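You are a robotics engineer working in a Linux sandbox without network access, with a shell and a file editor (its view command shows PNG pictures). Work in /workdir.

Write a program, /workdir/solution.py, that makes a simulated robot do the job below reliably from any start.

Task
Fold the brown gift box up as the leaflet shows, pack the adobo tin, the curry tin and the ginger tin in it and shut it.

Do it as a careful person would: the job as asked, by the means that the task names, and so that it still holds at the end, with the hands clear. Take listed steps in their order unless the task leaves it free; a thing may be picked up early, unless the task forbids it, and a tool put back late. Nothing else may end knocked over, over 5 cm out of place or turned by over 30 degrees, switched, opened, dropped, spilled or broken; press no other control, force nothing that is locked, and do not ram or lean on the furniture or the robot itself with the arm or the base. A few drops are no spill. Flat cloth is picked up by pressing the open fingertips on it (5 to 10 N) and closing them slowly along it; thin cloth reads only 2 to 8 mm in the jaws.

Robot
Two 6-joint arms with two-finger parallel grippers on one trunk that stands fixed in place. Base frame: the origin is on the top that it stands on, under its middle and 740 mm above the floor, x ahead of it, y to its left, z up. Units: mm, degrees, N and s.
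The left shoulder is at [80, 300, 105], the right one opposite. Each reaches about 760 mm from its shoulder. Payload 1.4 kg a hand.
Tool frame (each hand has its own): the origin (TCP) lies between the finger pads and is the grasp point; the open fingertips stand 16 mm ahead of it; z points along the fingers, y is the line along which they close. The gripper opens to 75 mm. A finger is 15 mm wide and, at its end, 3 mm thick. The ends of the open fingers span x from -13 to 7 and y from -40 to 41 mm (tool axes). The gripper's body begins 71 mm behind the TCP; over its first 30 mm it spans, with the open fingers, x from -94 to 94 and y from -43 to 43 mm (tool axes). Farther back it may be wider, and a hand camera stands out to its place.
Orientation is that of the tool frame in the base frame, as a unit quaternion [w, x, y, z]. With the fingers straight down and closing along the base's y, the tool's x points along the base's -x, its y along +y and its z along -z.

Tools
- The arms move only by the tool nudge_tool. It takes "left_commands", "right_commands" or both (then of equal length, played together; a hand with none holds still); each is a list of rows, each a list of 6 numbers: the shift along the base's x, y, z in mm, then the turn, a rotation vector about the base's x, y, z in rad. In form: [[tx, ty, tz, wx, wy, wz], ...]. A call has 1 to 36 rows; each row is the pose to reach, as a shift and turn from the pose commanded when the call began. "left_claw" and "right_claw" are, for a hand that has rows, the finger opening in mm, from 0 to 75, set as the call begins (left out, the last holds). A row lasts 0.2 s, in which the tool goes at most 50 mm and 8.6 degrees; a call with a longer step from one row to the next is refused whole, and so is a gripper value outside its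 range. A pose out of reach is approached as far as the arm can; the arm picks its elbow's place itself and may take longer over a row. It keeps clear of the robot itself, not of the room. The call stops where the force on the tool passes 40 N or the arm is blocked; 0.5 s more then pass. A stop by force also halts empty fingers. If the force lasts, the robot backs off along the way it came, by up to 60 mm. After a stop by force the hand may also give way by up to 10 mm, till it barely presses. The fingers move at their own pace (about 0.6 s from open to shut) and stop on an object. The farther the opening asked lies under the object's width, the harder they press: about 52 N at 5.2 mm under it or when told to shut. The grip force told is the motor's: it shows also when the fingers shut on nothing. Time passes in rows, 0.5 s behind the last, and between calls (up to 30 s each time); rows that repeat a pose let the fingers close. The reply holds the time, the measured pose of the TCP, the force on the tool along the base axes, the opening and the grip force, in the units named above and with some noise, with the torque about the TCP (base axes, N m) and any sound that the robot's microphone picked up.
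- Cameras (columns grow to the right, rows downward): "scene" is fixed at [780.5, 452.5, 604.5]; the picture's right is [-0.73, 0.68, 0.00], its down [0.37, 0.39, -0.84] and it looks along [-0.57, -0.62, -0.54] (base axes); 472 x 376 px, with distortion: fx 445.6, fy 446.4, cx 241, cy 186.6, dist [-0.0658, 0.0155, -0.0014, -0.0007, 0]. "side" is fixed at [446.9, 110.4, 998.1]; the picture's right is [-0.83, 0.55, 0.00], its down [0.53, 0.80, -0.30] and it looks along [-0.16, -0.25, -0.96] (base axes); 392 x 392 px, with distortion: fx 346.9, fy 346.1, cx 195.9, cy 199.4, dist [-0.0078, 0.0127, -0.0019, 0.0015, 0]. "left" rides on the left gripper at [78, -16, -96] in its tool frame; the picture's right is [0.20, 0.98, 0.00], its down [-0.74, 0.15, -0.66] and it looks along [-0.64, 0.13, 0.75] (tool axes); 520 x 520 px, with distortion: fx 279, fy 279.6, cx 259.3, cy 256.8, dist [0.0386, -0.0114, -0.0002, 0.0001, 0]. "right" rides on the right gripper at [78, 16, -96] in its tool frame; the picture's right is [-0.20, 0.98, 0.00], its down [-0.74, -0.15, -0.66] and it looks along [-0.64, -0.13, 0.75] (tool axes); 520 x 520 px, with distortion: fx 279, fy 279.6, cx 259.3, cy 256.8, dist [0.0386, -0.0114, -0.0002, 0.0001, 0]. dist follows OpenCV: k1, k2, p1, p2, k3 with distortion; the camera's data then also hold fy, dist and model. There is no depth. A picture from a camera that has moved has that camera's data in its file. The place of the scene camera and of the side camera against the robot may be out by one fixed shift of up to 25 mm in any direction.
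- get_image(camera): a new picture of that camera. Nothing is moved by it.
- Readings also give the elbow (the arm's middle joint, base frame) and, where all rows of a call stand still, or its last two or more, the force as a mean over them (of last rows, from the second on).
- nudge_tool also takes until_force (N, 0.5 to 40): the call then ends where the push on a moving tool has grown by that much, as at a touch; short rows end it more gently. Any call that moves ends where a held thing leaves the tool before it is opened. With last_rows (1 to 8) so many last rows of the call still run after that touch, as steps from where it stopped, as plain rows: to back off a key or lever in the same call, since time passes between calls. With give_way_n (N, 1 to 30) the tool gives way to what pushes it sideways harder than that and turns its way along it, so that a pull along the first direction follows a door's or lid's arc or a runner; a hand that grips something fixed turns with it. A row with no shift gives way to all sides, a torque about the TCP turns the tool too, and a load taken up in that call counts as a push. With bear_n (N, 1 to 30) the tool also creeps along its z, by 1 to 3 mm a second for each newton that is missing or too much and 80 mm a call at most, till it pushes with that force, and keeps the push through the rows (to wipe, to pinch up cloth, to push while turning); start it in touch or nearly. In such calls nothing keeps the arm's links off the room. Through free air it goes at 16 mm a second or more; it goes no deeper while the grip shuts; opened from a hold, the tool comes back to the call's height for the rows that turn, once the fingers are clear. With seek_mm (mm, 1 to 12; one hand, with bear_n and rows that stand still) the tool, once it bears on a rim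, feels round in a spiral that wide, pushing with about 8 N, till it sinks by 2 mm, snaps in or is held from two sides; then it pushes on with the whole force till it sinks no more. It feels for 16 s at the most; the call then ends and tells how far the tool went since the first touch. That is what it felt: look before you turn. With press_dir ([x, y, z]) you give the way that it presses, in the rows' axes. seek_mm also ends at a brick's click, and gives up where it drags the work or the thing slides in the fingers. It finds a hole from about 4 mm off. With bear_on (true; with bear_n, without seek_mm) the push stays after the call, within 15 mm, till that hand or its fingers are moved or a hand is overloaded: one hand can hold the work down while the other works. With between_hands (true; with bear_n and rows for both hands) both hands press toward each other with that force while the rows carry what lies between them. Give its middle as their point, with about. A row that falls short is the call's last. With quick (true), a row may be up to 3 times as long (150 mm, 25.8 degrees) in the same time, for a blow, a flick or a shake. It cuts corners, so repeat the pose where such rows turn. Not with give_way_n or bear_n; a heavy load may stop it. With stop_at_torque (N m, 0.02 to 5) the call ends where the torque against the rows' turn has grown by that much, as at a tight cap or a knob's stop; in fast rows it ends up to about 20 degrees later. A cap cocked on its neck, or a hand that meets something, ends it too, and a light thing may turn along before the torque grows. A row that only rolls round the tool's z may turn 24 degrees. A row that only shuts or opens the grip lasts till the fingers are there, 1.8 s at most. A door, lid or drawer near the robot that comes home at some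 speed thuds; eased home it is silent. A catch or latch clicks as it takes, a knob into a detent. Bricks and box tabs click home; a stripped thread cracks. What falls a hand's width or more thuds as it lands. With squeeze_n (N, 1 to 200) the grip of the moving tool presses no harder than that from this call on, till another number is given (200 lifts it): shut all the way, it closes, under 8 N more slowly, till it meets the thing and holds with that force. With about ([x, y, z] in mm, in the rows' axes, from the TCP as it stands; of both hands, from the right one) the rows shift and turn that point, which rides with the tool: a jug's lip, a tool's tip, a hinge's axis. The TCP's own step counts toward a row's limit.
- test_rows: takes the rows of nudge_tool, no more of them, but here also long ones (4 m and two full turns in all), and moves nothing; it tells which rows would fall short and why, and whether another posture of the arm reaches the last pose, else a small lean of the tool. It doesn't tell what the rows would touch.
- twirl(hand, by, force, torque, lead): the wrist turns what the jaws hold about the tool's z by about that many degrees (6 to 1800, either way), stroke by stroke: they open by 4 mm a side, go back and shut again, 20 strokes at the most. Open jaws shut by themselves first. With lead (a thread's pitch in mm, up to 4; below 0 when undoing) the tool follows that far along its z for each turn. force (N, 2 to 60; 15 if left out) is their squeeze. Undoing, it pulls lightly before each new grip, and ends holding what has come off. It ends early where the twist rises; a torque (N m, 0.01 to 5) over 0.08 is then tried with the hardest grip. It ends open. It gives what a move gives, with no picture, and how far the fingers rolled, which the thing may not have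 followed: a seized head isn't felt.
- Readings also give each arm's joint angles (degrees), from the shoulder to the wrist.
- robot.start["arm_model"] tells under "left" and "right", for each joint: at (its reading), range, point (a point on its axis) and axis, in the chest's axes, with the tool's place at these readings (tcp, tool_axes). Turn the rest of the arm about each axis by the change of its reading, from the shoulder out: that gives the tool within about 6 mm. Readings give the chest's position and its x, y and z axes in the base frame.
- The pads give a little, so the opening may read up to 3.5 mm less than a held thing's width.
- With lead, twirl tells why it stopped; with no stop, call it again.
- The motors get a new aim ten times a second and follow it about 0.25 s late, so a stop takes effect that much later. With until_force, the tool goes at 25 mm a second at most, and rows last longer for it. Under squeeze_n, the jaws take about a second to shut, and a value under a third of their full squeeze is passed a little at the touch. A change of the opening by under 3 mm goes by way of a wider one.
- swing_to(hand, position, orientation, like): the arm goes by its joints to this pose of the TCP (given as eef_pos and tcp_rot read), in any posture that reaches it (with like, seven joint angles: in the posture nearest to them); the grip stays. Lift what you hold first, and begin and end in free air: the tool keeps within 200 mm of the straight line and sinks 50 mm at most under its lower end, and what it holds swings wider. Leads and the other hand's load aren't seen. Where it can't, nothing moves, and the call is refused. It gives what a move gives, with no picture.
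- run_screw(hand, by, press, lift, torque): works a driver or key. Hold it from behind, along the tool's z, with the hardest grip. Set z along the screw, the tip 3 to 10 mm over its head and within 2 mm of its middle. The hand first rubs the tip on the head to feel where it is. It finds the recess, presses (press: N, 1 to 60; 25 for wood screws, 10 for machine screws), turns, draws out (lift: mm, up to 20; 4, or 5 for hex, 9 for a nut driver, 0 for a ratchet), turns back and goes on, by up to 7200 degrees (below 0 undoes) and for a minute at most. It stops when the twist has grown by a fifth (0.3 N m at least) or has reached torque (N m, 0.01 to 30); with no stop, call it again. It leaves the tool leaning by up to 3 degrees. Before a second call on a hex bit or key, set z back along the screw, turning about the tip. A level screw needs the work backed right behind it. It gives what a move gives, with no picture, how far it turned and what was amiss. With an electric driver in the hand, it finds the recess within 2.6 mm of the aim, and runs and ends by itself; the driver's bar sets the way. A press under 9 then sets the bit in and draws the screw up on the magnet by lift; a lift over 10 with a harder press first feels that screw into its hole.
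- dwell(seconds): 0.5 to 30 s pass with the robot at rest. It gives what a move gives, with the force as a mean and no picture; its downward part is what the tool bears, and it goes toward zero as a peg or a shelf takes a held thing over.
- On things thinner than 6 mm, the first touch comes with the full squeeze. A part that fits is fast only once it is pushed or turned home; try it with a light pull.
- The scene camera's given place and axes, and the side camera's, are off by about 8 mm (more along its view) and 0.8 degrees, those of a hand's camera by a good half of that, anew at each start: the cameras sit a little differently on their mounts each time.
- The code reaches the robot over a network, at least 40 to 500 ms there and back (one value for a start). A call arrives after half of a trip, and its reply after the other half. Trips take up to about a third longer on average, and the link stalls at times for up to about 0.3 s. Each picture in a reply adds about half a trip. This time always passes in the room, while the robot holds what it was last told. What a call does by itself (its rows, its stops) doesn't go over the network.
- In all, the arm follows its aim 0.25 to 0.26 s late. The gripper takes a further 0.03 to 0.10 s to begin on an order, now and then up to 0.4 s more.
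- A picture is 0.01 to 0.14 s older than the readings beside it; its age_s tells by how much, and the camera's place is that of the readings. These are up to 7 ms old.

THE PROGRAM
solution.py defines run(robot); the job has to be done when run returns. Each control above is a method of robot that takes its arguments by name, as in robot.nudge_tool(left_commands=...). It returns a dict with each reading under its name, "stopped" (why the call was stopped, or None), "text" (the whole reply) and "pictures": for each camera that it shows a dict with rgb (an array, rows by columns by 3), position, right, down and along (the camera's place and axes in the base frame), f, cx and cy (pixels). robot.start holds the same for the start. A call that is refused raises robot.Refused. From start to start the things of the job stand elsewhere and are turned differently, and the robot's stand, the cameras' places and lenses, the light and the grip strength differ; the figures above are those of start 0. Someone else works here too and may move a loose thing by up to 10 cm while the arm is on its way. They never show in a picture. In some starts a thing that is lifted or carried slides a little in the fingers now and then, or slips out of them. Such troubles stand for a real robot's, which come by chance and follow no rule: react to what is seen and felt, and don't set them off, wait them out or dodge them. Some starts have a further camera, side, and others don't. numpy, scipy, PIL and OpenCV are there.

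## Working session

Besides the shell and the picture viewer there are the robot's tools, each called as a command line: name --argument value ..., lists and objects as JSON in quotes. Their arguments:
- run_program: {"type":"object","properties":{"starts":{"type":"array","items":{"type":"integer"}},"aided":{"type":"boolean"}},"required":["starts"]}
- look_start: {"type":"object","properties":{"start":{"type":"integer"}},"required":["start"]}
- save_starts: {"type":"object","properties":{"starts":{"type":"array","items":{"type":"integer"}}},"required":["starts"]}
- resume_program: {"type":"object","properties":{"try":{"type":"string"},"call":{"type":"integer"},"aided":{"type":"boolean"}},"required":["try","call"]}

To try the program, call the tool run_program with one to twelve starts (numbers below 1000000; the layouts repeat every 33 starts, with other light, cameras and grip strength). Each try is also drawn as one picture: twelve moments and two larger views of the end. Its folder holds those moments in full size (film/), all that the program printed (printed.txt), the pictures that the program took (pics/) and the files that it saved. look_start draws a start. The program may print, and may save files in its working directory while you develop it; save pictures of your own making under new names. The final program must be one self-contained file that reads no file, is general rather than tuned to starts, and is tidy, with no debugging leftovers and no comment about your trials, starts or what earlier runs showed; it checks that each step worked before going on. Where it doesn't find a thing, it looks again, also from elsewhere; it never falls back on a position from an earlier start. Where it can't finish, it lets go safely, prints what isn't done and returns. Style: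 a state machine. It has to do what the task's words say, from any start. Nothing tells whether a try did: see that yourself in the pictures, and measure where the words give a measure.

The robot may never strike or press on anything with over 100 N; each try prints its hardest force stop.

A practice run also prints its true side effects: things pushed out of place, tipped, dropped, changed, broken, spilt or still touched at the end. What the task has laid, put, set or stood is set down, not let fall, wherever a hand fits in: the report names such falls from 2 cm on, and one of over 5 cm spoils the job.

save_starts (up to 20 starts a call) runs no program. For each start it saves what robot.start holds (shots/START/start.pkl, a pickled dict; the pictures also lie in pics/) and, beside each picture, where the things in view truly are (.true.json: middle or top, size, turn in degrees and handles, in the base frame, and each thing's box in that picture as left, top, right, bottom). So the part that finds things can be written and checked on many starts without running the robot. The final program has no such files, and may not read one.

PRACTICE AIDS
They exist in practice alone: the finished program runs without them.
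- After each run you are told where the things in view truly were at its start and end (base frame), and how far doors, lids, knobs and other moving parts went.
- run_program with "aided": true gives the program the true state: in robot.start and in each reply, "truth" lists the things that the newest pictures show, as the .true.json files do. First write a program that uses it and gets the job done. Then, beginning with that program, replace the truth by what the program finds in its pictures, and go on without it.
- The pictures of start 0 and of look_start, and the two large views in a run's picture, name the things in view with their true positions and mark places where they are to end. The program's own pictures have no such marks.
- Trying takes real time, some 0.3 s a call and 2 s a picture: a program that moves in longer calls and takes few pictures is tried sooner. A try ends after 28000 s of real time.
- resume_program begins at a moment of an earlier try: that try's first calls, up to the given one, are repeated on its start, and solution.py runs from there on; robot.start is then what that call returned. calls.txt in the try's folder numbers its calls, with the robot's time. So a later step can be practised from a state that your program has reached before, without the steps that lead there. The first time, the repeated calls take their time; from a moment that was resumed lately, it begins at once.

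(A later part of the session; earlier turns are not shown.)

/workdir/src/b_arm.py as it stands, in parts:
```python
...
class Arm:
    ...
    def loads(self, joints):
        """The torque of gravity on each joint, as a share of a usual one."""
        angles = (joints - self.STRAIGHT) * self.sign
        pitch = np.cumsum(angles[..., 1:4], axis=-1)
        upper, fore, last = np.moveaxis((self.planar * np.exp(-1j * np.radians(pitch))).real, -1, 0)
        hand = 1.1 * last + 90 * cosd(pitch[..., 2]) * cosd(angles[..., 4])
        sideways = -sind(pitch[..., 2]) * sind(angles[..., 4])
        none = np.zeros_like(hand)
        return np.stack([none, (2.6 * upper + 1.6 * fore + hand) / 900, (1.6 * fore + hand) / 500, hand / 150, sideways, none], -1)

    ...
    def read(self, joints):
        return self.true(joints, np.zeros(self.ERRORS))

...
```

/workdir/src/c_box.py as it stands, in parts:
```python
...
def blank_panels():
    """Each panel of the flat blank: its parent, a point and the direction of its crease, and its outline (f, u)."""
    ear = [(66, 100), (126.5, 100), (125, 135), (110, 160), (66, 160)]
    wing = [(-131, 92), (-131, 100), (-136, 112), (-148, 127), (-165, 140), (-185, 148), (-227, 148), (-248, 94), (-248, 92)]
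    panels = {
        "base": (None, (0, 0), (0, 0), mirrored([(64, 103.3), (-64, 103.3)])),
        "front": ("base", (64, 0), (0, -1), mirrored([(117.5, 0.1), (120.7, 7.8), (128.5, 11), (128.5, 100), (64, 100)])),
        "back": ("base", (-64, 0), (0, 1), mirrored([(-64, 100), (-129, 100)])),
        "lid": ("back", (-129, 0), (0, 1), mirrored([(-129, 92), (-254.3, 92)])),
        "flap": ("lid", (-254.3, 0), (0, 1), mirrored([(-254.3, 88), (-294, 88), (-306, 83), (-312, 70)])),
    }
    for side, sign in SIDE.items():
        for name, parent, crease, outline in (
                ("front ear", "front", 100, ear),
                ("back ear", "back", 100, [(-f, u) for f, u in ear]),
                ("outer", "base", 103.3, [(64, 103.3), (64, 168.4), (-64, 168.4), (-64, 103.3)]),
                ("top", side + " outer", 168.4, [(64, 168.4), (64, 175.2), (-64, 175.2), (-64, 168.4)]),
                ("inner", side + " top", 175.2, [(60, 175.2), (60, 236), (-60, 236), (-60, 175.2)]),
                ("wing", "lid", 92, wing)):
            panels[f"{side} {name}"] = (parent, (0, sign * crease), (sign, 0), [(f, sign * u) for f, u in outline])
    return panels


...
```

```bash
cd /workdir; ls runs | tail -60 | tr '\n' ' '; echo; for r in 043 044 069; do echo "### $r"; f=$(ls -d runs/${r}_*)/solution.py; awk '/^def main/{p=1} p' $f | head -40; done; sed -n 805,830p runs/069*/solution.py; grep -n "def go" -A28 dev/xlib.py
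```

```text
028_start24 029_start24 030_start24 031_start24 032_start24 033_start24 034_start24 035_start24 036_start24 037_start24 038_start24 039_start24 040_start24 041_start24 042_start24 043_start24 044_start24 045_start24 046_start24 047_start24 048_start24 049_start24 050_start24 051_start24 052_start24 053_start24 054_start24 055_start24 056_start24 057_start24 058_start24 059_start24 060_start24 061_start24 062_start24 063_start24 064_start24 065_start24 066_start24 067_start24 068_start24 069_start24 070_start24 071_start24 072_start24 073_start24 074_start24 075_start24 076_start24 077_start24 078_start24 079_start24 080_start24 081_start24 082_start24 083_start0 083_start11 083_start24 083_start27 083_start5 
### 043
def main(x):
    x.pic("side"); h = "right"; g = "left"
    c, B = x.box(); p, R, _ = wallpose(c, B, 0, 0, 1)
    x.fly(h, (p + np.array([20, 0, 50]), R), claw=75)
    regrip(x, h, 0, 0, 1); S(x, "N grip", h)
    yaw0 = x.truth["brown gift box"]["yaw"]
    W = lambda a, F=(0, 0, -1.5), M=0: (*wallpose(*frame(310, -200 + 60 * sind(min(180, a - 90)), a), 0, 0, 1, F=F)[:2], np.r_[F, 0, 0, M])
    x.go(h, *[W(a, M=0.1) for a in np.arange(yaw0, 190, 20)], mm=20, deg=7); S(x, "half", h, ("side", "scene"))
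    x.go(h, *[W(a, M=0.1) for a in np.linspace(200, 288, 5)], W(288, (0, 0, -5)), mm=20, deg=7); S(x, "turned", h, ("side", "scene"))
    c, B = x.box(); L = lambda *a, **k: lidpose(c, B, -1, *a, d=78, **k)
    x.fly(g, L(0, U=175, dip=35, dn=70)[:2], claw=75)
    x.go(g, L(0, U=180, dip=35, dn=14), L(0, U=145, dip=35, dn=14), mm=15); S(x, "under", g, ("side", "scene", g))
    x.go(g, L(25, 10, U=128, dip=10, dn=25, sk=10), L(25, 10, U=128, dn=28, sk=20), L(25, 10, U=80, dn=28, sk=20), mm=15); S(x, "in", g, ("side", "scene", g))
    x.go(g, L(25, 5, U=80, sk=20), claw=0, squeeze_n=200, mm=8, hold=4); S(x, "grip", g, ("side", "scene"))
    x.go(g, *[L(a, U=80, sk=20) for a in (45, 70)], L(95, U=80, sk=20, F=(0, 0, -5)), mm=20); S(x, "95", g, ("side", "scene"))

RESUME = ([{'left': [-62.2, 22.1, 81.3, 76.5, 90.5, -61.4], 'right': [-24.66411618377577, 2.169520023747803, 92.24428541823043, 68.79389196902629, 80.0516004466514, -25.534107295343087]}, {'left': [-62.2, 22.1, 81.3, 76.5, 90.5, -61.4], 'right': [-24.31411618377577, 1.1195200237478034, 93.09428541823043, 68.04389196902629, 79.3516004466514, -24.784107295343087]}, {'left': [0.0, 0.0, 0.0, 0.0, 0.0, 0.0], 'right': [-0.35, 1.05, -0.85, 0.75, 0.7, -0.75]}, {'left': [0.0, 0.0, 0.0], 'right': [0.0, 0.0, 0.0, 0.0, 0.0, 0.0]}, 59, {'brown gift box': {'name': 'brown gift box', 'centre': [319.0, -199.0, 2.0], 'size': [206.0, 128.0, 3.0], 'yaw': 92.0, 'tilt': 0, 'foot_top_z': [0.0, 3.0]}, 'adobo tin': {'name': 'adobo tin', 'centre': [277.0, 308.0, 17.0], 'size': [51.0, 51.0, 18.0], 'yaw': 20.0, 'tilt': 0, 'foot_top_z': [8.0, 26.0]}, 'inside': {'name': 'brown gift box inside', 'top': [315.0, -199.0, 3.0], 'size': [162.0, 101.0], 'yaw': 92.0}, 'curry tin': {'name': 'curry tin', 'centre': [234.0, 385.0, 17.0], 'size': [51.0, 51.0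, 18.0], 'yaw': 29.0, 'tilt': 0, 'foot_top_z': [8.0, 26.0]}, 'ginger tin': {'name': 'ginger tin', 'centre': [192.0, 462.0, 17.0], 'size': [51.0, 51.0, 18.0], 'yaw': 38.0, 'tilt': 0, 'foot_top_z': [8.0, 26.0]}, 'left inner wall': {'name': 'brown gift box left inner wall', 'centre': [327.0, -406.0, 2.0], 'handles': [[328.0, -430.0, 2.0]], 'moves': 'turns', 'axis': [-1.0, -0.04, 0.0], 'pivot': [326.0, -374.0, 2.0], 'now': 0.0, 'shut_open': [90.0, 0.0]}, 'left wall top': {'name': 'brown gift box left wall top', 'centre': [326.0, -371.0, 2.0], 'moves': 'turns', 'axis': [-1.0, -0.04, 0.0], 'pivot': [326.0, -367.0, 2.0], 'now': -0.1, 'shut_open': [90.0, 0.0]}, 'left outer wall': {'name': 'brown gift box left outer wall', 'centre': [324.0, -335.0, 2.0], 'moves': 'turns', 'axis': [-1.0, -0.04, 0.0], 'pivot': [323.0, -302.0, 2.0], 'now': 0.0, 'shut_open': [90.0, 0.0]}, 'left front ear': {'name': 'brown gift box left front ear', 'centre': [403.0, -314.0, 36.0], 'handles': [[392.0, -330.0, 49.0]], 'moves': 'turns', 'axis': [-0.86, -0.04, -0.51], 'pivot': [415.0, -295.0, 19.0], 'now': 48.7, 'shut_open': [90.0, 0.0]}, 'left back ear': {'name': 'brown gift box left back ear', 'centre': [229.0, -332.0, 2.0], 'handles': [[234.0, -355.0, 2.0]], 'moves': 'turns', 'axis': [-1.0, -0.04, 0.0], 'pivot': [226.0, -303.0, 2.0], 'now': 0.2, 'shut_open': [90.0, 0.0]}, 'left lid wing': {'name': 'brown gift box left lid wing', 'centre': [131.0, -323.0, 2.0], 'handles': [[119.0, -348.0, 2.0]], 'moves': 'turns', 'axis': [-1.0, -0.04, 0.0], 'pivot': [133.0, -299.0, 2.0], 'now': 0.1, 'shut_open': [90.0, 0.0]}, 'white tin board': {'name': 'white tin board', 'centre': [234.0, 385.0, 4.0], 'size': [90.0, 270.0, 8.0], 'yaw': 29.0, 'tilt': 0, 'foot_top_z': [0.0, 8.0]}, 'front wall': {'name': 'brown gift box front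 wall', 'centre': [410.0, -195.0, 18.0], 'moves': 'turns', 'axis': [0.04, -1.0, 0.0], 'pivot': [382.0, -196.0, 2.0], 'now': 30.7, 'shut_open': [90.0, 0.0]}, 'back wall': {'name': 'brown gift box back wall', 'centre': [222.0, -203.0, 2.0], 'moves': 'turns', 'axis': [-0.04, 1.0, 0.0], 'pivot': [255.0, -202.0, 2.0], 'now': -0.0, 'shut_open': [90.0, 0.0]}, 'lid': {'name': 'brown gift box lid', 'centre': [127.0, -207.0, 2.0], 'moves': 'turns', 'axis': [-0.04, 1.0, 0.0], 'pivot': [190.0, -205.0, 2.0], 'now': 0.0, 'shut_open': [90.0, 0.0]}, 'tuck flap': {'name': 'brown gift box tuck flap', 'centre': [29.0, -163.0, 2.0], 'handles': [[8.0, -164.0, 2.0]], 'moves': 'turns', 'axis': [-0.06, 1.0, 0.0], 'pivot': [58.0, -161.0, 2.0], 'now': 0.0, 'shut_open': [90.0, 0.0]}, 'right outer wall': {'name': 'brown gift box right outer wall', 'centre': [315.0, -65.0, 2.0], 'moves': 'turns', 'axis': [1.0, 0.04, 0.0], 'pivot': [316.0, -98.0, 2.0], 'now': -0.0, 'shut_open': [90.0, 0.0]}, 'right back ear': {'name': 'brown gift box right back ear', 'centre': [228.0, -84.0, 2.0], 'handles': [[230.0, -60.0, 2.0]], 'moves': 'turns', 'axis': [1.0, 0.06, 0.0], 'pivot': [227.0, -113.0, 2.0], 'now': 0.4, 'shut_open': [90.0, 0.0]}, 'right front ear': {'name': 'brown gift box right front ear', 'centre': [404.0, -67.0, 18.0], 'handles': [[399.0, -44.0, 16.0]], 'moves': 'turns', 'axis': [0.86, 0.04, 0.51], 'pivot': [407.0, -95.0, 19.0], 'now': 1.0, 'shut_open': [90.0, 0.0]}, 'right wall top': {'name': 'brown gift box right wall top', 'centre': [319.0, -35.0, 2.0], 'moves': 'turns', 'axis': [1.0, 0.06, 0.0], 'pivot': [319.0, -39.0, 2.0], 'now': 0.0, 'shut_open': [90.0, 0.0]}}], {'left': {'at': [-62.22, 22.14, 0.0, 81.34, 76.52, 90.47, -61.42], 'range': [[-148.0, 173.0], [-88.0, 118.0], [0.0, 0.0], [2.0, 175.0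], [-88.0, 88.0], [2.0, 178.0], [-118.0, 118.0]], 'point': [[60.0, 300.0, -40.9], [69.3, 317.7, 0.0], [69.3, 317.7, 0.0], [115.7, 405.7, 244.6], [233.3, 628.9, 245.8], [251.7, 663.8, 171.8], [233.0, 629.0, 136.5]], 'axis': [[0.0, 0.0, -1.0], [-0.8847, 0.4661, 0.0], [0.0, 0.0, 0.0], [-0.8847, 0.4661, 0.0], [-0.8847, 0.4661, 0.0], [0.4661, 0.8847, -0.0002], [0.0073, -0.0037, 1.0]], 'slides': [False, False, False, False, False, False, False], 'tcp': [188.0, 628.9, 5.8], 'tool_axes': [[-0.9999, -0.014, 0.0073], [-0.014, 0.9999, 0.0038], [-0.0073, 0.0037, -1.0]]}, 'right': {'at': [0.55, 25.43, 0.0, 73.55, 81.66, 89.41, 0.86], 'range': [[-148.0, 173.0], [-88.0, 118.0], [0.0, 0.0], [2.0, 175.0], [-88.0, 88.0], [2.0, 178.0], [-118.0, 118.0]], 'point': [[60.0, -300.0, -40.9], [80.0, -299.8, 0.0], [80.0, -299.8, 0.0], [193.3, -298.7, 238.5], [444.7, -296.3, 259.5], [483.4, -295.9, 185.1], [443.5, -295.9, 150.2]], 'axis': [[0.0, 0.0, 1.0], [-0.0096, 1.0, 0.0], [0.0, 0.0, 0.0], [-0.0096, 1.0, 0.0], [-0.0096, 1.0, 0.0], [-0.9999, -0.0096, 0.011], [-0.0111, 0.0101, -0.9999]], 'slides': [False, False, False, False, False, False, False], 'tcp': [398.0, -294.4, 19.7], 'tool_axes': [[-0.9999, 0.0054, 0.0111], [0.0055, 0.9999, 0.0101], [-0.0111, 0.0101, -0.9999]]}})
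### 044
def main(x):
    x.pic("side"); h = "right"; g = "left"
    x.go(h, wallpose(*frame(355, -205, 288), 0, 0, 1), mm=15); seat(x, h); S(x, "seat", h)
    c, B = x.box(); L = lambda *a, **k: lidpose(c, B, -1, *a, d=78, **k)
    x.fly(g, L(0, U=175, dip=35, dn=70)[:2], claw=75)
    x.go(g, L(0, U=180, dip=35, dn=14), L(0, U=145, dip=35, dn=14), mm=15); S(x, "under", g, ("side", "scene", g))
    x.go(g, L(25, 10, U=128, dip=10, dn=25, sk=10), L(25, 10, U=128, dn=28, sk=20), L(25, 10, U=80, dn=28, sk=20), mm=15); S(x, "in", g, ("side", "scene", g))
    x.go(g, L(25, 5, U=80, sk=20), claw=0, squeeze_n=200, mm=8, hold=4); S(x, "grip", g, ("side", "scene"))
    x.go(g, *[L(a, U=80, sk=20) for a in (45, 70)], L(95, U=80, sk=20, F=(0, 0, -5)), mm=20); S(x, "95", g, ("side", "scene"))

RESUME = ([{'left': [-62.2, 22.1, 81.3, 76.5, 90.5, -61.4], 'right': [34.89136118396731, -12.873870865739418, 134.61474279971353, 56.86885073957857, 84.31817430325007, -69.51556754816684]}, {'left': [-62.2, 22.1, 81.3, 76.5, 90.5, -61.4], 'right': [35.23340049336047, -13.641999421168725, 132.95032726128932, 57.411835603602164, 86.23466836266805, -70.26556754816684]}, {'left': [0.0, 0.0, 0.0, 0.0, 0.0, 0.0], 'right': [-0.35, 0.1825370584560193, 0.85, -0.1186802890169858, -0.7, 0.75]}, {'left': [0.0, 0.0, 0.0], 'right': [0.0, 0.0, -5.0, 0.0, 0.0, 0.0]}, 69, {'brown gift box': {'name': 'brown gift box', 'centre': [308.0, -205.0, 14.0], 'size': [206.0, 128.0, 3.0], 'yaw': -74.0, 'tilt': 7, 'foot_top_z': [3.0, 24.0]}, 'adobo tin': {'name': 'adobo tin', 'centre': [277.0, 308.0, 17.0], 'size': [51.0, 51.0, 18.0], 'yaw': 20.0, 'tilt': 0, 'foot_top_z': [8.0, 26.0]}, 'inside': {'name': 'brown gift box inside', 'top': [312.0, -203.0, 15.0], 'size': [162.0, 101.0], 'yaw': -74.0}, 'curry tin': {'name': 'curry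 tin', 'centre': [234.0, 385.0, 17.0], 'size': [51.0, 51.0, 18.0], 'yaw': 29.0, 'tilt': 0, 'foot_top_z': [8.0, 26.0]}, 'ginger tin': {'name': 'ginger tin', 'centre': [192.0, 462.0, 17.0], 'size': [51.0, 51.0, 18.0], 'yaw': 38.0, 'tilt': 0, 'foot_top_z': [8.0, 26.0]}, 'left inner wall': {'name': 'brown gift box left inner wall', 'centre': [250.0, -6.0, 15.0], 'handles': [[243.0, 18.0, 16.0]], 'moves': 'turns', 'axis': [0.95, 0.28, -0.12], 'pivot': [259.0, -36.0, 15.0], 'now': -0.0, 'shut_open': [90.0, 0.0]}, 'left wall top': {'name': 'brown gift box left wall top', 'centre': [260.0, -39.0, 15.0], 'moves': 'turns', 'axis': [0.95, 0.28, -0.12], 'pivot': [261.0, -43.0, 15.0], 'now': -0.1, 'shut_open': [90.0, 0.0]}, 'left outer wall': {'name': 'brown gift box left outer wall', 'centre': [270.0, -74.0, 15.0], 'moves': 'turns', 'axis': [0.95, 0.28, -0.12], 'pivot': [279.0, -105.0, 14.0], 'now': 0.1, 'shut_open': [90.0, 0.0]}, 'left front ear': {'name': 'brown gift box left front ear', 'centre': [234.0, -102.0, 54.0], 'handles': [[246.0, -82.0, 50.0]], 'moves': 'turns', 'axis': [0.01, 0.01, -1.0], 'pivot': [219.0, -127.0, 56.0], 'now': 48.0, 'shut_open': [90.0, 0.0]}, 'left back ear': {'name': 'brown gift box left back ear', 'centre': [363.0, -55.0, 6.0], 'handles': [[353.0, -33.0, 7.0]], 'moves': 'turns', 'axis': [0.96, 0.28, -0.05], 'pivot': [373.0, -82.0, 5.0], 'now': 0.9, 'shut_open': [90.0, 0.0]}, 'left lid wing': {'name': 'brown gift box left lid wing', 'centre': [131.0, -325.0, 2.0], 'handles': [[119.0, -349.0, 2.0]], 'moves': 'turns', 'axis': [-1.0, -0.05, 0.0], 'pivot': [132.0, -300.0, 2.0], 'now': 0.1, 'shut_open': [90.0, 0.0]}, 'white tin board': {'name': 'white tin board', 'centre': [234.0, 385.0, 4.0], 'size': [90.0, 270.0, 8.0], 'yaw': 29.0, 'tilt': 0, 'foot_top_z':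 [0.0, 8.0]}, 'front wall': {'name': 'brown gift box front wall', 'centre': [246.0, -223.0, 54.0], 'moves': 'turns', 'axis': [-0.28, 0.96, 0.01], 'pivot': [247.0, -222.0, 21.0], 'now': 82.4, 'shut_open': [90.0, 0.0]}, 'back wall': {'name': 'brown gift box back wall', 'centre': [400.0, -178.0, 4.0], 'moves': 'turns', 'axis': [0.28, -0.96, -0.01], 'pivot': [369.0, -187.0, 6.0], 'now': 4.5, 'shut_open': [90.0, 0.0]}, 'lid': {'name': 'brown gift box lid', 'centre': [126.0, -208.0, 2.0], 'moves': 'turns', 'axis': [-0.05, 1.0, 0.0], 'pivot': [189.0, -205.0, 2.0], 'now': 0.0, 'shut_open': [90.0, 0.0]}, 'tuck flap': {'name': 'brown gift box tuck flap', 'centre': [29.0, -163.0, 2.0], 'handles': [[8.0, -164.0, 2.0]], 'moves': 'turns', 'axis': [-0.06, 1.0, 0.0], 'pivot': [58.0, -161.0, 2.0], 'now': 0.0, 'shut_open': [90.0, 0.0]}, 'right outer wall': {'name': 'brown gift box right outer wall', 'centre': [345.0, -335.0, 12.0], 'moves': 'turns', 'axis': [-0.95, -0.28, 0.12], 'pivot': [336.0, -304.0, 13.0], 'now': 0.0, 'shut_open': [90.0, 0.0]}, 'right back ear': {'name': 'brown gift box right back ear', 'centre': [434.0, -302.0, 3.0], 'handles': [[437.0, -325.0, 3.0]], 'moves': 'turns', 'axis': [-0.96, -0.28, 0.05], 'pivot': [428.0, -274.0, 3.0], 'now': 0.5, 'shut_open': [90.0, 0.0]}, 'right front ear': {'name': 'brown gift box right front ear', 'centre': [283.0, -346.0, 52.0], 'handles': [[289.0, -368.0, 47.0]], 'moves': 'turns', 'axis': [-0.01, -0.01, 1.0], 'pivot': [274.0, -319.0, 54.0], 'now': 0.8, 'shut_open': [90.0, 0.0]}, 'right wall top': {'name': 'brown gift box right wall top', 'centre': [355.0, -370.0, 12.0], 'moves': 'turns', 'axis': [-0.95, -0.28, 0.12], 'pivot': [354.0, -366.0, 12.0], 'now': 0.1, 'shut_open': [90.0, 0.0]}, 'right inner wall': {'name': 'brown gift box right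 inner wall', 'centre': [98.0, -114.0, 15.0], 'handles': [[74.0, -111.0, 15.0]], 'moves': 'turns', 'axis': [0.15, 0.98, 0.12], 'pivot': [129.0, -119.0, 15.0], 'now': 0.0, 'shut_open': [90.0, 0.0]}}], {'left': {'at': [-62.22, 22.14, 0.0, 81.34, 76.52, 90.47, -61.42], 'range': [[-148.0, 173.0], [-88.0, 118.0], [0.0, 0.0], [2.0, 175.0], [-88.0, 88.0], [2.0, 178.0], [-118.0, 118.0]], 'point': [[60.0, 300.0, -40.9], [69.3, 317.7, 0.0], [69.3, 317.7, 0.0], [115.7, 405.7, 244.6], [233.3, 628.9, 245.8], [251.7, 663.8, 171.8], [233.0, 629.0, 136.5]], 'axis': [[0.0, 0.0, -1.0], [-0.8847, 0.4661, 0.0], [0.0, 0.0, 0.0], [-0.8847, 0.4661, 0.0], [-0.8847, 0.4661, 0.0], [0.4661, 0.8847, -0.0002], [0.0073, -0.0037, 1.0]], 'slides': [False, False, False, False, False, False, False], 'tcp': [188.0, 628.9, 5.8], 'tool_axes': [[-0.9999, -0.014, 0.0073], [-0.014, 0.9999, 0.0038], [-0.0073, 0.0037, -1.0]]}, 'right': {'at': [0.55, 25.43, 0.0, 73.55, 81.66, 89.41, 0.86], 'range': [[-148.0, 173.0], [-88.0, 118.0], [0.0, 0.0], [2.0, 175.0], [-88.0, 88.0], [2.0, 178.0], [-118.0, 118.0]], 'point': [[60.0, -300.0, -40.9], [80.0, -299.8, 0.0], [80.0, -299.8, 0.0], [193.3, -298.7, 238.5], [444.7, -296.3, 259.5], [483.4, -295.9, 185.1], [443.5, -295.9, 150.2]], 'axis': [[0.0, 0.0, 1.0], [-0.0096, 1.0, 0.0], [0.0, 0.0, 0.0], [-0.0096, 1.0, 0.0], [-0.0096, 1.0, 0.0], [-0.9999, -0.0096, 0.011], [-0.0111, 0.0101, -0.9999]], 'slides': [False, False, False, False, False, False, False], 'tcp': [398.0, -294.4, 19.7], 'tool_axes': [[-0.9999, 0.0054, 0.0111], [0.0055, 0.9999, 0.0101], [-0.0111, 0.0101, -0.9999]]}})
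### 069
def main(x):
    x.pic("side"); N = "right"; F = "left"
    sidehold(x, F, -1, (360, -150, 252), f=17, b=25, z=25, down=3); x.expect(360, -150, 252); leave(x, F); x.by(F, [-20, 60, 20]); S(x, "left", F)
    c, B = x.box(); x.fly(N, poke(c, B, 1, (-50, 190), 150, 35, 5, 90)[:2])
    wings(x, to=(365, -150, 266))
    tuck(x, F, -1, 43, to=(365, -165, 280))
    press(x, F, -1)
    x.dwell(20); S(x, "later", F, ("side", "scene", F))

RESUME = ([{'left': [49.28141125419971, 3.364901612404112, 103.89094925016207, 49.26422664122342, 70.47598413512351, -40.34656273536593], 'right': [-35.42478352354108, 11.320526257319987, 91.84061321596043, 75.05852060953539, 87.655066771922, -0.5170409380671046]}, {'left': [49.63141125419971, 4.414901612404112, 103.04094925016207, 50.01422664122342, 71.17598413512351, -39.59656273536593], 'right': [-35.77478352354108, 10.270526257319986, 92.69061321596043, 74.30852060953539, 86.95506677192199, -1.2670409380671046]}, {'left': [-0.35, -1.05, 0.85, -0.75, -0.7, -0.75], 'right': [0.35, 1.05, -0.85, 0.75, 0.7, 0.75]}, {'left': [0.0, 0.0, 0.0, 0.0, 0.0, 0.0], 'right': [0.0, 0.0, 0.0, 0.0, 0.0, 0.0]}, 343, {'brown gift box': {'name': 'brown gift box', 'centre': [307.0, -148.0, 2.0], 'size': [206.0, 128.0, 3.0], 'yaw': -91.0, 'tilt': 0, 'foot_top_z': [0.0, 3.0]}, 'adobo tin': {'name': 'adobo tin', 'centre': [291.0, -197.0, 12.0], 'size': [51.0, 51.0, 18.0], 'yaw': -128.0, 'tilt': 0, 'foot_top_z': [3.0, 21.0]}, 'inside': {'name': 'brown gift box inside', 'top': [311.0, -148.0, 3.0], 'size': [162.0, 101.0], 'yaw': -91.0}, 'curry tin': {'name': 'curry tin', 'centre': [313.0, -144.0, 12.0], 'size': [51.0, 51.0, 18.0], 'yaw': -152.0, 'tilt': 0, 'foot_top_z': [3.0, 21.0]}, 'ginger tin': {'name': 'ginger tin', 'centre': [290.0, -93.0, 12.0], 'size': [51.0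, 51.0, 18.0], 'yaw': -154.0, 'tilt': 0, 'foot_top_z': [3.0, 21.0]}, 'left inner wall': {'name': 'brown gift box left inner wall', 'centre': [309.0, -52.0, 35.0], 'handles': [[309.0, -52.0, 11.0]], 'moves': 'turns', 'axis': [1.0, -0.02, 0.0], 'pivot': [309.0, -51.0, 67.0], 'now': 94.0, 'shut_open': [90.0, 0.0]}, 'left wall top': {'name': 'brown gift box left wall top', 'centre': [309.0, -48.0, 67.0], 'moves': 'turns', 'axis': [1.0, -0.02, 0.0], 'pivot': [309.0, -45.0, 67.0], 'now': 85.3, 'shut_open': [90.0, 0.0]}, 'left outer wall': {'name': 'brown gift box left outer wall', 'centre': [309.0, -45.0, 34.0], 'moves': 'turns', 'axis': [1.0, -0.02, 0.0], 'pivot': [309.0, -45.0, 2.0], 'now': 89.6, 'shut_open': [90.0, 0.0]}, 'left front ear': {'name': 'brown gift box left front ear', 'centre': [270.0, -48.0, 35.0], 'handles': [[294.0, -48.0, 34.0]], 'moves': 'turns', 'axis': [0.1, 0.0, -1.0], 'pivot': [241.0, -47.0, 35.0], 'now': 89.6, 'shut_open': [90.0, 0.0]}, 'left back ear': {'name': 'brown gift box left back ear', 'centre': [347.0, -49.0, 35.0], 'handles': [[323.0, -48.0, 33.0]], 'moves': 'turns', 'axis': [0.08, 0.0, 1.0], 'pivot': [376.0, -49.0, 35.0], 'now': 89.5, 'shut_open': [90.0, 0.0]}, 'left lid wing': {'name': 'brown gift box left lid wing', 'centre': [384.0, -33.0, 130.0], 'handles': [[385.0, -10.0, 143.0]], 'moves': 'turns', 'axis': [0.09, 0.0, 1.0], 'pivot': [384.0, -57.0, 127.0], 'now': 1.1, 'shut_open': [90.0, 0.0]}, 'white tin board': {'name': 'white tin board', 'centre': [232.0, 387.0, 4.0], 'size': [90.0, 270.0, 8.0], 'yaw': 30.0, 'tilt': 0, 'foot_top_z': [0.0, 8.0]}, 'front wall': {'name': 'brown gift box front wall', 'centre': [240.0, -147.0, 34.0], 'moves': 'turns', 'axis': [0.02, 1.0, 0.0], 'pivot': [243.0, -147.0, 2.0], 'now': 84.3, 'shut_open': [90.0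, 0.0]}, 'back wall': {'name': 'brown gift box back wall', 'centre': [374.0, -149.0, 34.0], 'moves': 'turns', 'axis': [-0.02, -1.0, 0.0], 'pivot': [371.0, -149.0, 2.0], 'now': 85.1, 'shut_open': [90.0, 0.0]}, 'lid': {'name': 'brown gift box lid', 'centre': [383.0, -149.0, 128.0], 'moves': 'turns', 'axis': [-0.02, -1.0, 0.0], 'pivot': [377.0, -149.0, 66.0], 'now': -0.5, 'shut_open': [90.0, 0.0]}, 'tuck flap': {'name': 'brown gift box tuck flap', 'centre': [394.0, -153.0, 219.0], 'handles': [[396.0, -153.0, 240.0]], 'moves': 'turns', 'axis': [-0.04, -1.0, 0.0], 'pivot': [391.0, -153.0, 190.0], 'now': 0.1, 'shut_open': [90.0, 0.0]}, 'right outer wall': {'name': 'brown gift box right outer wall', 'centre': [306.0, -253.0, 34.0], 'moves': 'turns', 'axis': [-1.0, 0.04, 0.0], 'pivot': [306.0, -253.0, 2.0], 'now': 89.5, 'shut_open': [90.0, 0.0]}, 'right back ear': {'name': 'brown gift box right back ear', 'centre': [375.0, -275.0, 36.0], 'handles': [[354.0, -266.0, 34.0]], 'moves': 'turns', 'axis': [-0.08, 0.03, -1.0], 'pivot': [401.0, -287.0, 35.0], 'now': 89.5, 'shut_open': [90.0, 0.0]}, 'right front ear': {'name': 'brown gift box right front ear', 'centre': [267.0, -248.0, 35.0], 'handles': [[291.0, -248.0, 34.0]], 'moves': 'turns', 'axis': [-0.1, 0.0, 1.0], 'pivot': [238.0, -247.0, 35.0], 'now': 89.6, 'shut_open': [90.0, 0.0]}, 'right wall top': {'name': 'brown gift box right wall top', 'centre': [306.0, -249.0, 67.0], 'moves': 'turns', 'axis': [-1.0, 0.02, 0.0], 'pivot': [306.0, -252.0, 67.0], 'now': 88.3, 'shut_open': [90.0, 0.0]}, 'right inner wall': {'name': 'brown gift box right inner wall', 'centre': [306.0, -245.0, 35.0], 'handles': [[306.0, -244.0, 11.0]], 'moves': 'turns', 'axis': [-1.0, 0.02, 0.0], 'pivot': [306.0, -245.0, 67.0], 'now': 91.1, 'shut_open': [90.0, 0.0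]}, 'right lid wing': {'name': 'brown gift box right lid wing', 'centre': [381.0, -266.0, 130.0], 'handles': [[382.0, -289.0, 143.0]], 'moves': 'turns', 'axis': [-0.09, 0.0, -1.0], 'pivot': [381.0, -241.0, 127.0], 'now': 0.3, 'shut_open': [90.0, 0.0]}}], {'left': {'at': [-62.22, 22.14, 0.0, 81.34, 76.52, 90.47, -61.42], 'range': [[-148.0, 173.0], [-88.0, 118.0], [0.0, 0.0], [2.0, 175.0], [-88.0, 88.0], [2.0, 178.0], [-118.0, 118.0]], 'point': [[60.0, 300.0, -40.9], [69.3, 317.7, 0.0], [69.3, 317.7, 0.0], [115.7, 405.7, 244.6], [233.3, 628.9, 245.8], [251.7, 663.8, 171.8], [233.0, 629.0, 136.5]], 'axis': [[0.0, 0.0, -1.0], [-0.8847, 0.4661, 0.0], [0.0, 0.0, 0.0], [-0.8847, 0.4661, 0.0], [-0.8847, 0.4661, 0.0], [0.4661, 0.8847, -0.0002], [0.0073, -0.0037, 1.0]], 'slides': [False, False, False, False, False, False, False], 'tcp': [188.0, 628.9, 5.8], 'tool_axes': [[-0.9999, -0.014, 0.0073], [-0.014, 0.9999, 0.0038], [-0.0073, 0.0037, -1.0]]}, 'right': {'at': [0.55, 25.43, 0.0, 73.55, 81.66, 89.41, 0.86], 'range': [[-148.0, 173.0], [-88.0, 118.0], [0.0, 0.0], [2.0, 175.0], [-88.0, 88.0], [2.0, 178.0], [-118.0, 118.0]], 'point': [[60.0, -300.0, -40.9], [80.0, -299.8, 0.0], [80.0, -299.8, 0.0], [193.3, -298.7, 238.5], [444.7, -296.3, 259.5], [483.4, -295.9, 185.1], [443.5, -295.9, 150.2]], 'axis': [[0.0, 0.0, 1.0], [-0.0096, 1.0, 0.0], [0.0, 0.0, 0.0], [-0.0096, 1.0, 0.0], [-0.0096, 1.0, 0.0], [-0.9999, -0.0096, 0.011], [-0.0111, 0.0101, -0.9999]], 'slides': [False, False, False, False, False, False, False], 'tcp': [398.0, -294.4, 19.7], 'tool_axes': [[-0.9999, 0.0054, 0.0111], [0.0055, 0.9999, 0.0101], [-0.0111, 0.0101, -0.9999]]}})
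def lidway(B, a): return B[:, 0] * sind(a) + UP * cosd(a)
def wingpose(c, B, sg, e, lam, el, flip=1, s=80, d=30, back=0, F=(0, 0, 0), M=(0, 0, 0), hinge=-69.):
    o = sg * B[:, 1]; al, n = lidway(B, lam), lidway(B, lam + 90); w = o * cosd(e) + n * sind(e)
    z = -w * cosd(el) - al * sind(el); xx = flip * (w * sind(el) - al * cosd(el))
    return at(c + hinge * B[:, 0] + 67 * UP + 92 * o + al * s + w * d - z * back, tool_axes(z, xx), B @ np.array(F, float), TIP, M)
def tuckpose(c, B, sg, phi, lam, flip, sk=25, r=28, U=62, back=0, F=(0, 0, 0), M=(0, 0, 0), hinge=-66.):
    o = sg * B[:, 1]; d = lidway(B, lam + phi); z = -o * cosd(sk) + d * sind(sk)
    return at(c + hinge * B[:, 0] + 67 * UP + 125.3 * lidway(B, lam) + r * d + U * o - z * back, tool_axes(z, flip * d), B @ np.array(F, float), TIP, M)
def wings(x, elL=45, elR=60, lam=45, to=None, e1=98):
    c, B = x.box(); EL = {"left": elL, "right": elR}; SG = {"left": -1, "right": 1}; y0 = x.truth["brown gift box"]["yaw"] % 360
    def W(h, e, l, cB=None, **k): return wingpose(*(cB or (c, B)), SG[h], e, l, EL[h], **k)
    def two(f, ts, **k): return x.both([f("left", t) for t in ts], [f("right", t) for t in ts], mm=40, deg=8, **k)
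    def pre(h, d, s=85):
        p, R, F = W(h, 25, -5); return p + W(h, 0, -5, d=d, s=s)[0] - W(h, 25, -5)[0] + W(h, 25, -5)[1] @ TIP - W(h, 0, -5)[1] @ TIP * 1 + (W(h, 0, -5)[1] - R) @ TIP * 0, R, F
    def pre(h, d, s, off):
        R = W(h, 25, -5)[1]; p, R0, _ = W(h, 0, -5, d=d, s=s); return at(p + R0 @ TIP + B[:, 0] * off, R)
    for h in HANDS: x.fly(h, pre(h, 90, 95, 12)[:2], claw=70)
    two(lambda h, t: pre(h, 90 - 60 * t, 95 - 15 * t, 12 - 4 * t), np.linspace(0, 1, 5)[1:]); S(x, "at wings", "left", ("side", "scene", "left", "right"))
    two(lambda h, t: W(h, 22, -5), [0, 0, 0, 0], claws={"left": 0, "right": 0}, squeeze_n=200); S(x, "gripped", "left", ("side", "scene"))
    two(lambda h, e: W(h, e, -5), np.linspace(22, e1, 16)[1:]); S(x, "folded", "left", ("side", "scene", "left", "right"))
    st = lambda t: frame(*(np.array([c[0], c[1], y0]) * (1 - t) + np.array(to) * t)) if to else (c, B)
    two(lambda h, l: W(h, e1, l, st(max(0, (l - 10) / (lam - 10))), hinge=-69 + 3 * min(1, (l + 5) / 20), F=(0, 0, -1.5)), np.linspace(-5, lam, 13)[1:]); S(x, "lid down", "left", ("side", "scene", "left", "right"))
    if to: x.expect(*to)
    cB = st(1)
    two(lambda h, t: W(h, 95, lam, cB, hinge=-66), [0, 0, 0], claws={"left": 16, "right": 16})
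    two(lambda h, t: W(h, 95, lam, cB, hinge=-66, back=45 * t), [.3, .6, 1]); S(x, "released", "left", ("side", "scene"))
160:    def go(self, h, *poses, mm=25, deg=5, claw=None, **kw):
161-        return self.playq({h: self.route(h, poses, mm, deg)}, None if claw is None else {h: claw}, **kw)
162-
163-    def fly(self, h, pose, claw=None):
164-        return self.playq({h: self.jroute(h, self.ik(h, pose))}, None if claw is None else {h: claw})
165-
166-    def both(self, left, right, mm=25, deg=5, claws=None, **kw):
167-        return self.playq({"left": self.route("left", left, mm, deg), "right": self.route("right", right, mm, deg)}, claws, **kw)
168-
169-    def by(self, h, d, **kw):
170-        p, r = self.aim(h)
171-        return self.go(h, (p + np.array(d, float), r), **kw)
172-
173-    def claw(self, h, gap, rows=4, **kw):
174-        return self.playq({h: [self.goal[h]] * rows}, {h: gap}, **kw)
175-
176-    def settle(self, h, times=1):
177-        for _ in range(times):
178-            q = self.q(h); e = self.goal[h] - q; lead = self.sent[h] - q
179-            cmd = np.where(abs(e) < 0.12, self.sent[h], np.where(e * lead > 0.5 * BAND * abs(e), self.sent[h] + e, self.goal[h] + np.sign(e) * BAND * 0.9))
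180-            self.lead[h] = cmd - self.goal[h]
181-            self.send({h: [cmd] * 3})
182-
183-    def pic(self, *cams):
184-        for cam in cams:
185-            reply = self.take(self.robot.get_image(camera=cam))
186-            self.note("pic " + cam, reply)
187-        return View(reply["pictures"][cam])
188-
```

```bash
cd /workdir; cat tmp/t5.py; echo ------; cat tmp/t7.py; echo ------; cat tmp/t9.py; echo -----; cat tmp/t10.py; echo -----; cat tmp/t11.py tmp/t12.py
```

```text
exec(open('dev/load.py').read()); exec(open('dev/fake.py').read())
np.set_printoptions(precision=2)
def replay(s,run=83):
    d=rdir(run,s); L=rlog(d); S=dict(L['start'],pictures={c:rpic(d,0,c) for c in ('scene','side','left','right')})
    job=Worker(Fake(S)); w=job.world; b=truth(s)['brown gift box']
    w.expect_pose(np.r_[b['centre'][:2],b['yaw']],15,0.02)
    for c in job.fixed+list(HANDS): w.correct(job.views[c])
    V={h:[] for h in HANDS}
    for e in L['log']:
        if e['kind']=='get_image':
            c=e['args']['camera']; V[c].append(View(c,rpic(d,e['pic'],c),job.body.joints(c),job.body.shape(c)))
        else: job.body.reply=e['reply']
    return job,V
def freefit(w,v):
    w2=copy.copy(w); w2.mean=w.mean.copy(); w2.covariance=np.zeros_like(w.covariance); w2.PARTS=dict(w.PARTS,shake=[6]*3+[1.5]*3)
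    e0=w.eye(v,np.where(np.isin(np.arange(len(w.mean)),w.at['shake']),0,w.mean)); f=w2.correct(v); e1=w2.eye(v,w2.mean); w.set_mean(w.mean)
    tip=w.arms[v.camera].true(v.joints).tip; tip1=e1.place+e1.axes@e0.axes.T@(tip-e0.place)
    return f,tip1-tip,turn_between(e0.axes,e1.axes)
if __name__=='__main__':
  for K in (6,9):
    E=[];Rr=[]
    for s in (0,5,11,27,24):
        job,V=replay(s); w=job.world
        for h in HANDS:
            fits=[w.correct(v) for v in V[h][:K]]; ok=w.sight_fingertips(V[h][:K])
            r=[freefit(w,v) for v in V[h][K:]]; e=np.array([x[1] for x in r if x[0]]); t=np.array([x[2] for x in r if x[0]]); E+=list(e); Rr+=list(t)
            if K==9: print(s,h,ok,'minfit',round(min(f or 0 for f in fits),2),'tip err',norm(e),'rot',norm(t))
    print(K,'rms',np.sqrt(np.mean(np.square(E),0)),np.sqrt(np.mean(np.square(Rr),0)))
------
__name__='x'; exec(open('tmp/t5.py').read())
D=[]
for s in (0,5,11,27,24):
    job,V=replay(s); w=job.world; L=rlog(rdir(83,s)); b=truth(s)['brown gift box']
    leads=[(e['args']['camera'],p['sent'],p['reply']) for p,e in zip(L['log'],L['log'][1:]) if e['kind']=='get_image']
    for h in HANDS:
        fits=[w.correct(v) for v in V[h]]
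        for v,(_,sent,rep) in zip(V[h],[l for l in leads if l[0]==h]):
            w2=copy.copy(w); w2.mean=w.mean.copy(); w2.covariance=np.zeros_like(w.covariance); w2.PARTS=dict(w.PARTS,shake=[15]*3+[4]*3)
            f=w2.correct(v); e1=w2.eye(v,w2.mean); C=w2.covariance[np.ix_(w.at['shake'],w.at['shake'])]; tool=w.arms[h].true(v.joints); w.set_mean(w.mean)
            if not f or f<.5: continue
            T=np.kron(np.eye(2),tool.axes); C=T@C@T.T
            # express in the true box frame
            A=Frame(np.r_[b['centre'][:2],b['yaw']]); Bf=Frame(w.pose); e1=A.place(Bf.local(e1))
            D.append(dict(s=s,h=h,q=v.joints,given=v.given,eye=e1,C=C,lag=sent[0][h]-v.joints,model=L['start']['arm_model'][h],fit=f))
pickle.dump([{k:(tuple(v[:2]) if isinstance(v,Aim) else v) for k,v in d.items()} for d in D],open('tmp/cal.pkl','wb'))
print(np.median([np.sqrt(np.diag(d['C'])) for d in D],0))
------
exec(open('dev/load.py').read()); np.set_printoptions(precision=2)
D=pickle.load(open('tmp/cal.pkl','rb')); G={}
for d in D:
    arm=Arm(d['model'],np.array([0,0,105.])); q=d['q']; rd=arm.read(q); gv=Aim(*d['given']); eye=Aim(*d['eye'])
    def cam(e,dq=np.zeros(6)):
        t=arm.true(q+dq,e[:18]); return Aim(t.place+t.axes@((gv.place-rd.place)@rd.axes+e[18:21]),t.axes@turn(e[21:24])@rd.axes.T@gv.axes)
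    diff=lambda a,b: np.r_[b.place-a.place,turn_between(a.axes,b.axes)]
    d.update(arm=arm,cam=cam); G.setdefault((d['s'],d['h']),[]).append(d)
    d['lin']=lambda e,d=d,q=q,rd=rd,gv=gv,arm=arm: (lambda t:Aim(t.place+t.axes@((gv.place-rd.place)@rd.axes+e[18:21]),t.axes@turn(e[21:24])@rd.axes.T@gv.axes))(arm.true(q,e[:18]))
diff=lambda a,b: np.r_[b.place-a.place,turn_between(a.axes,b.axes)]
P0=np.r_[World.ARM_SPREAD,[5]*3,[.6]*3]
for k,ds in G.items():
    e=np.zeros(24)
    for it in range(3):
        for d in ds:
            c=d['lin'](e); d['J']=np.array([diff(c,d['lin'](e+.05*np.eye(24)[i]))/.05 for i in range(24)]).T; d['y']=diff(c,Aim(*d['eye']))+d['J']@e
        H=np.diag(P0**-2.); g=0
        for d in ds: W=np.linalg.inv(d['C']+np.diag([.5]*3+[.04]*3)); H=H+d['J'].T@W@d['J']; g=g+d['J'].T@W@d['y']
        e=np.linalg.solve(H,g)
    for d in ds:
        d['tau']=d['arm'].loads(d['q'])*d['arm'].sign; d['Jq']=d['J'][:,:6]; d['box']=np.array([[1,0,0,0,0,0],[0,1,0,0,0,0],np.r_[np.radians(np.cross(UP,d['eye'][0]-[280,0,0])),0,0,1]]).T
pickle.dump({k:[{a:d[a] for a in ('J','y','C','tau','lag','q','Jq','box','s','h')}|{'sign':d['arm'].sign} for d in ds] for k,ds in G.items()},open('tmp/cal2.pkl','wb'))
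-----
import pickle,numpy as np; from scipy.linalg import block_diag; from scipy.optimize import minimize
np.set_printoptions(precision=2,suppress=True,linewidth=200)
G=pickle.load(open('tmp/cal2.pkl','rb')); D=[d for ds in G.values() for d in ds]; keys=list(G); y=np.concatenate([d['y'] for d in D])
ST=np.array([0,0,90,0,90,0.])
F={'off':lambda d:d['Jq'],'foot':lambda d:d['J'][:,6:9],'lean':lambda d:d['J'][:,9:11],'tool':lambda d:d['J'][:,11:14],'mt':lambda d:d['J'][:,18:21],'mr':lambda d:d['J'][:,21:24],
 'box':lambda d:d['box']*[1,1,.3],'sag':lambda d:d['Jq']*d['tau'],'play_g':lambda d:d['Jq']*np.tanh(d['tau']*8),'play_d':lambda d:d['Jq']*np.tanh(d['lag']*4),
 'sin':lambda d:np.c_[d['Jq']*np.sin(np.radians(d['q']-ST)),d['Jq']*np.cos(np.radians(d['q']-ST))],'sin2':lambda d:np.c_[d['Jq']*np.sin(np.radians(2*d['q'])),d['Jq']*np.cos(np.radians(2*d['q']))],
 'gain':lambda d:d['Jq']*(d['q']-ST)/57}
same=np.array([[ (a['s'],a['h'])==(b['s'],b['h']) for b in D] for a in D]).repeat(6,0).repeat(6,1)
K={}
for n,f in F.items():
    A=np.vstack([f(d) for d in D]); K[n]=A@A.T*same
    if n in('sag','play_g','play_d','lean','foot','tool'): K[n+'*']=A@A.T
K['jn']=block_diag(*[d['Jq']@d['Jq'].T for d in D]); K['tn']=block_diag(*[np.diag([1,1,1,0,0,0.])]*len(D)); K['rn']=block_diag(*[np.diag([0,0,0,1,1,1.])]*len(D)); K['C']=block_diag(*[d['C'] for d in D])
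names=list(K); x=np.log([{'foot':3,'mt':5,'off':1.5,'jn':.1,'rn':.1,'box':2}.get(n,.4) for n in names])
for it in range(40):
    S=sum(np.exp(2*a)*K[n] for a,n in zip(x,names)); Si=np.linalg.inv(S); al=Si@y
    x=x+.5*np.log([max(al@K[n]@al,1e-9)/np.sum(Si*K[n]) for n in names])*.8
print({n:round(float(np.exp(a)),2) for a,n in zip(x,names)}, 'nll',.5*y@al+.5*np.linalg.slogdet(S)[1])
for n in names:
    if n.endswith('*'): print(n,np.exp(2*x[names.index(n)])*np.vstack([F[n[:-1]](d) for d in D]).T@al)
-----
__name__='x'; exec(open('tmp/t5.py').read())
rows=[]
for s in (0,5,11,27,24):
    job,V=replay(s); w=job.world
    for h in HANDS:
        for v in V[h]: w.correct(v)
        for v in V[h]:
            w2=copy.copy(w); w2.mean=w.mean.copy(); w2.covariance=np.zeros_like(w.covariance); w2.PARTS=dict(w.PARTS,shake=[15]*3+[4]*3)
            f=w2.correct(v); o=Outline(w2.orient(v),w2.box()); off,wt=o.candidates(v,6); off,wt=off[:,0],wt[:,0]
            fr=Frame(w.pose); loc=(o.points-fr.origin)@fr.axes; nrm=np.array([RIM_NORMAL[RIM_EDGE==e][0] for e in o.edges]); n3=np.c_[nrm,nrm[:,0]*0]@fr.axes.T
            mmpx=(o.slopes*n3).sum(1); ray=unit(v.eye.place-o.points); tanv=(ray*n3).sum(1)/ray[:,2]
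            J=np.c_[o.slopes,np.cross(o.points-v.eye.place,o.slopes)/200]; m=(wt>.5)&o.free&(mmpx>.35)
            rows.append(dict(off=off[m],J=J[m],e=o.edges[m],g=mmpx[m],t=tanv[m],loc=loc[m],px=o.pixels[m],n=o.normals[m])); w.set_mean(w.mean)
pickle.dump(rows,open('tmp/edges.pkl','wb'))
exec(open('dev/load.py').read()); np.set_printoptions(precision=2)
rows=[r for r in pickle.load(open('tmp/edges.pkl','rb')) if len(r['off'])>25]; ne=RIM_EDGE.max()+1
mid=np.array([RIM[RIM_EDGE==e].mean(0) for e in range(ne)]); key=[tuple(np.round([m[0],abs(m[1])])) for m in mid]; uk=sorted(set(key)); ki=np.array([uk.index(k) for k in key])
def feats(r):
    c=(r['px']-258)/279; rad=((c**2).sum(1)[:,None]*c*r['n']).sum(1)*279
    return np.c_[np.eye(len(uk))[ki[r['e']]]*r['g'][:,None],r['g']*np.maximum(r['t'],0),r['g']*np.minimum(r['t'],0),np.ones(len(r['g'])),rad/100]
x=np.zeros(len(uk)+4)
for r in rows: r['w']=np.ones(len(r['off']))
for it in range(6):
    H=np.eye(len(x))*.5; g=0; res=[]
    for r in rows:
        w=np.sqrt(r['w']); J=r['J']*w[:,None]; A=feats(r)*w[:,None]; y=r['off']*w; Pn=np.eye(len(y))-J@np.linalg.pinv(J); H=H+A.T@Pn@A; g=g+A.T@Pn@y
    x=np.linalg.solve(H,g)
    for r in rows:
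        w=np.sqrt(r['w']); y=r['off']-feats(r)@x; y=y-r['J']@np.linalg.lstsq(r['J']*w[:,None],y*w,rcond=None)[0]; r['w']=1/(1+(y/.6)**2); res+=list(y)
print('mad px',np.median(np.abs(res))*1.48,'before',np.median(np.abs(np.concatenate([r['off'] for r in rows])))*1.48,'near,far,px,k1*100',x[-4:])
cnt=np.bincount(ki[np.concatenate([r['e'] for r in rows])],minlength=len(uk))
print([(tuple(map(int,k)),round(float(v),1)) for k,v,c in zip(uk,x,cnt) if c>30])
```

```bash
cd /workdir; export OMP_NUM_THREADS=1
python3 - <<'E'
import re
p='src/c_box.py'; s=open(p).read()
s=s.replace('wing = [(-131, 92), (-131, 100), (-136, 112), (-148, 127), (-165, 140), (-185, 148), (-227, 148), (-248, 94), (-248, 92)]','wing = [(-131.5, 92), (-132, 100), (-137.5, 111), (-149.7, 125.3), (-166, 138.5), (-185, 148), (-226.5, 148), (-247.3, 94), (-247.3, 92)]')
s=s.replace('[(64, 103.3), (64, 168.4), (-64, 168.4), (-64, 103.3)]','[(65.4, 103.3), (65.4, 168.4), (-65.4, 168.4), (-65.4, 103.3)]')
s=s.replace('[(64, 168.4), (64, 175.2), (-64, 175.2), (-64, 168.4)]','[(61.2, 168.4), (61.2, 175.2), (-61.2, 175.2), (-61.2, 168.4)]')
s=s.replace('(60, 236), (-60, 236)','(60, 238), (-60, 238)')
s=s.replace('(128.5, 11), (128.5, 100)','(129, 11), (129, 100)')
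s=s.replace('[(-254.3, 88), (-294, 88), (-306, 83), (-312, 70)]','[(-254.3, 87.4), (-294, 87.4), (-306, 82.5), (-312, 70)]')
open(p,'w').write(s)
p='src/b_arm.py'; s=open(p).read()
s=s.replace("hand / 150, sideways, none], -1)","hand / 150, sideways, none], -1) * self.sign")
open(p,'w').write(s)
E
sed -i "s/d\['arm'\].loads(d\['q'\])\*d\['arm'\].sign/d['arm'].loads(d['q'])/" tmp/t9.py
(python3 tmp/t11.py; python3 tmp/t12.py) & (python3 tmp/t7.py; python3 tmp/t9.py; python3 tmp/t10.py); wait
```

```text
[0.7  0.64 0.63 0.12 0.13 0.08]
mad px 0.23745656783704536 before 0.36322066485881804 near,far,px,k1*100 [ 0.26 -0.19 -0.09 -0.09]
[((-312, 0), 0.2), ((-309, 76), -0.3), ((-300, 85), -0.4), ((-274, 87), 0.0), ((-237, 121), -0.1), ((-206, 148), -0.1), ((-192, 92), 0.7), ((-176, 143), -0.3), ((-158, 132), -0.6), ((-144, 118), -0.1), ((-135, 106), -0.4), ((-126, 118), -0.0), ((-118, 148), 0.0), ((-88, 160), -0.2), ((-65, 136), -0.0), ((-61, 172), -0.1), ((-60, 207), 0.1), ((0, 168), 0.4), ((0, 238), 0.1), ((60, 207), 0.2), ((61, 172), 0.0), ((65, 136), 0.1), ((88, 160), -0.2), ((118, 148), 0.2), ((126, 118), 0.1), ((129, 55), 0.0), ((129, 56), 0.0)]
{'off': 1.43, 'foot': 2.08, 'foot*': 4.3, 'lean': 0.23, 'lean*': 0.58, 'tool': 0.4, 'tool*': 1.51, 'mt': 4.97, 'mr': 0.24, 'box': 3.57, 'sag': 0.0, 'sag*': 0.36, 'play_g': 0.0, 'play_g*': 0.11, 'play_d': 0.01, 'play_d*': 0.09, 'sin': 0.01, 'sin2': 0.0, 'gain': 0.01, 'jn': 0.03, 'tn': 0.3, 'rn': 0.05, 'C': 0.98} nll -191.56660812042247
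foot* [ 6.89 -0.67 -1.58]
lean* [-0.01 -0.81]
tool* [-1.59  0.44  0.72]
sag* [0.   0.47 0.26 0.27 0.37 0.  ]
play_g* [0.   0.05 0.01 0.16 0.05 0.  ]
play_d* [-0.18 -0.05 -0.03 -0.05 -0.07 -0.06]
```

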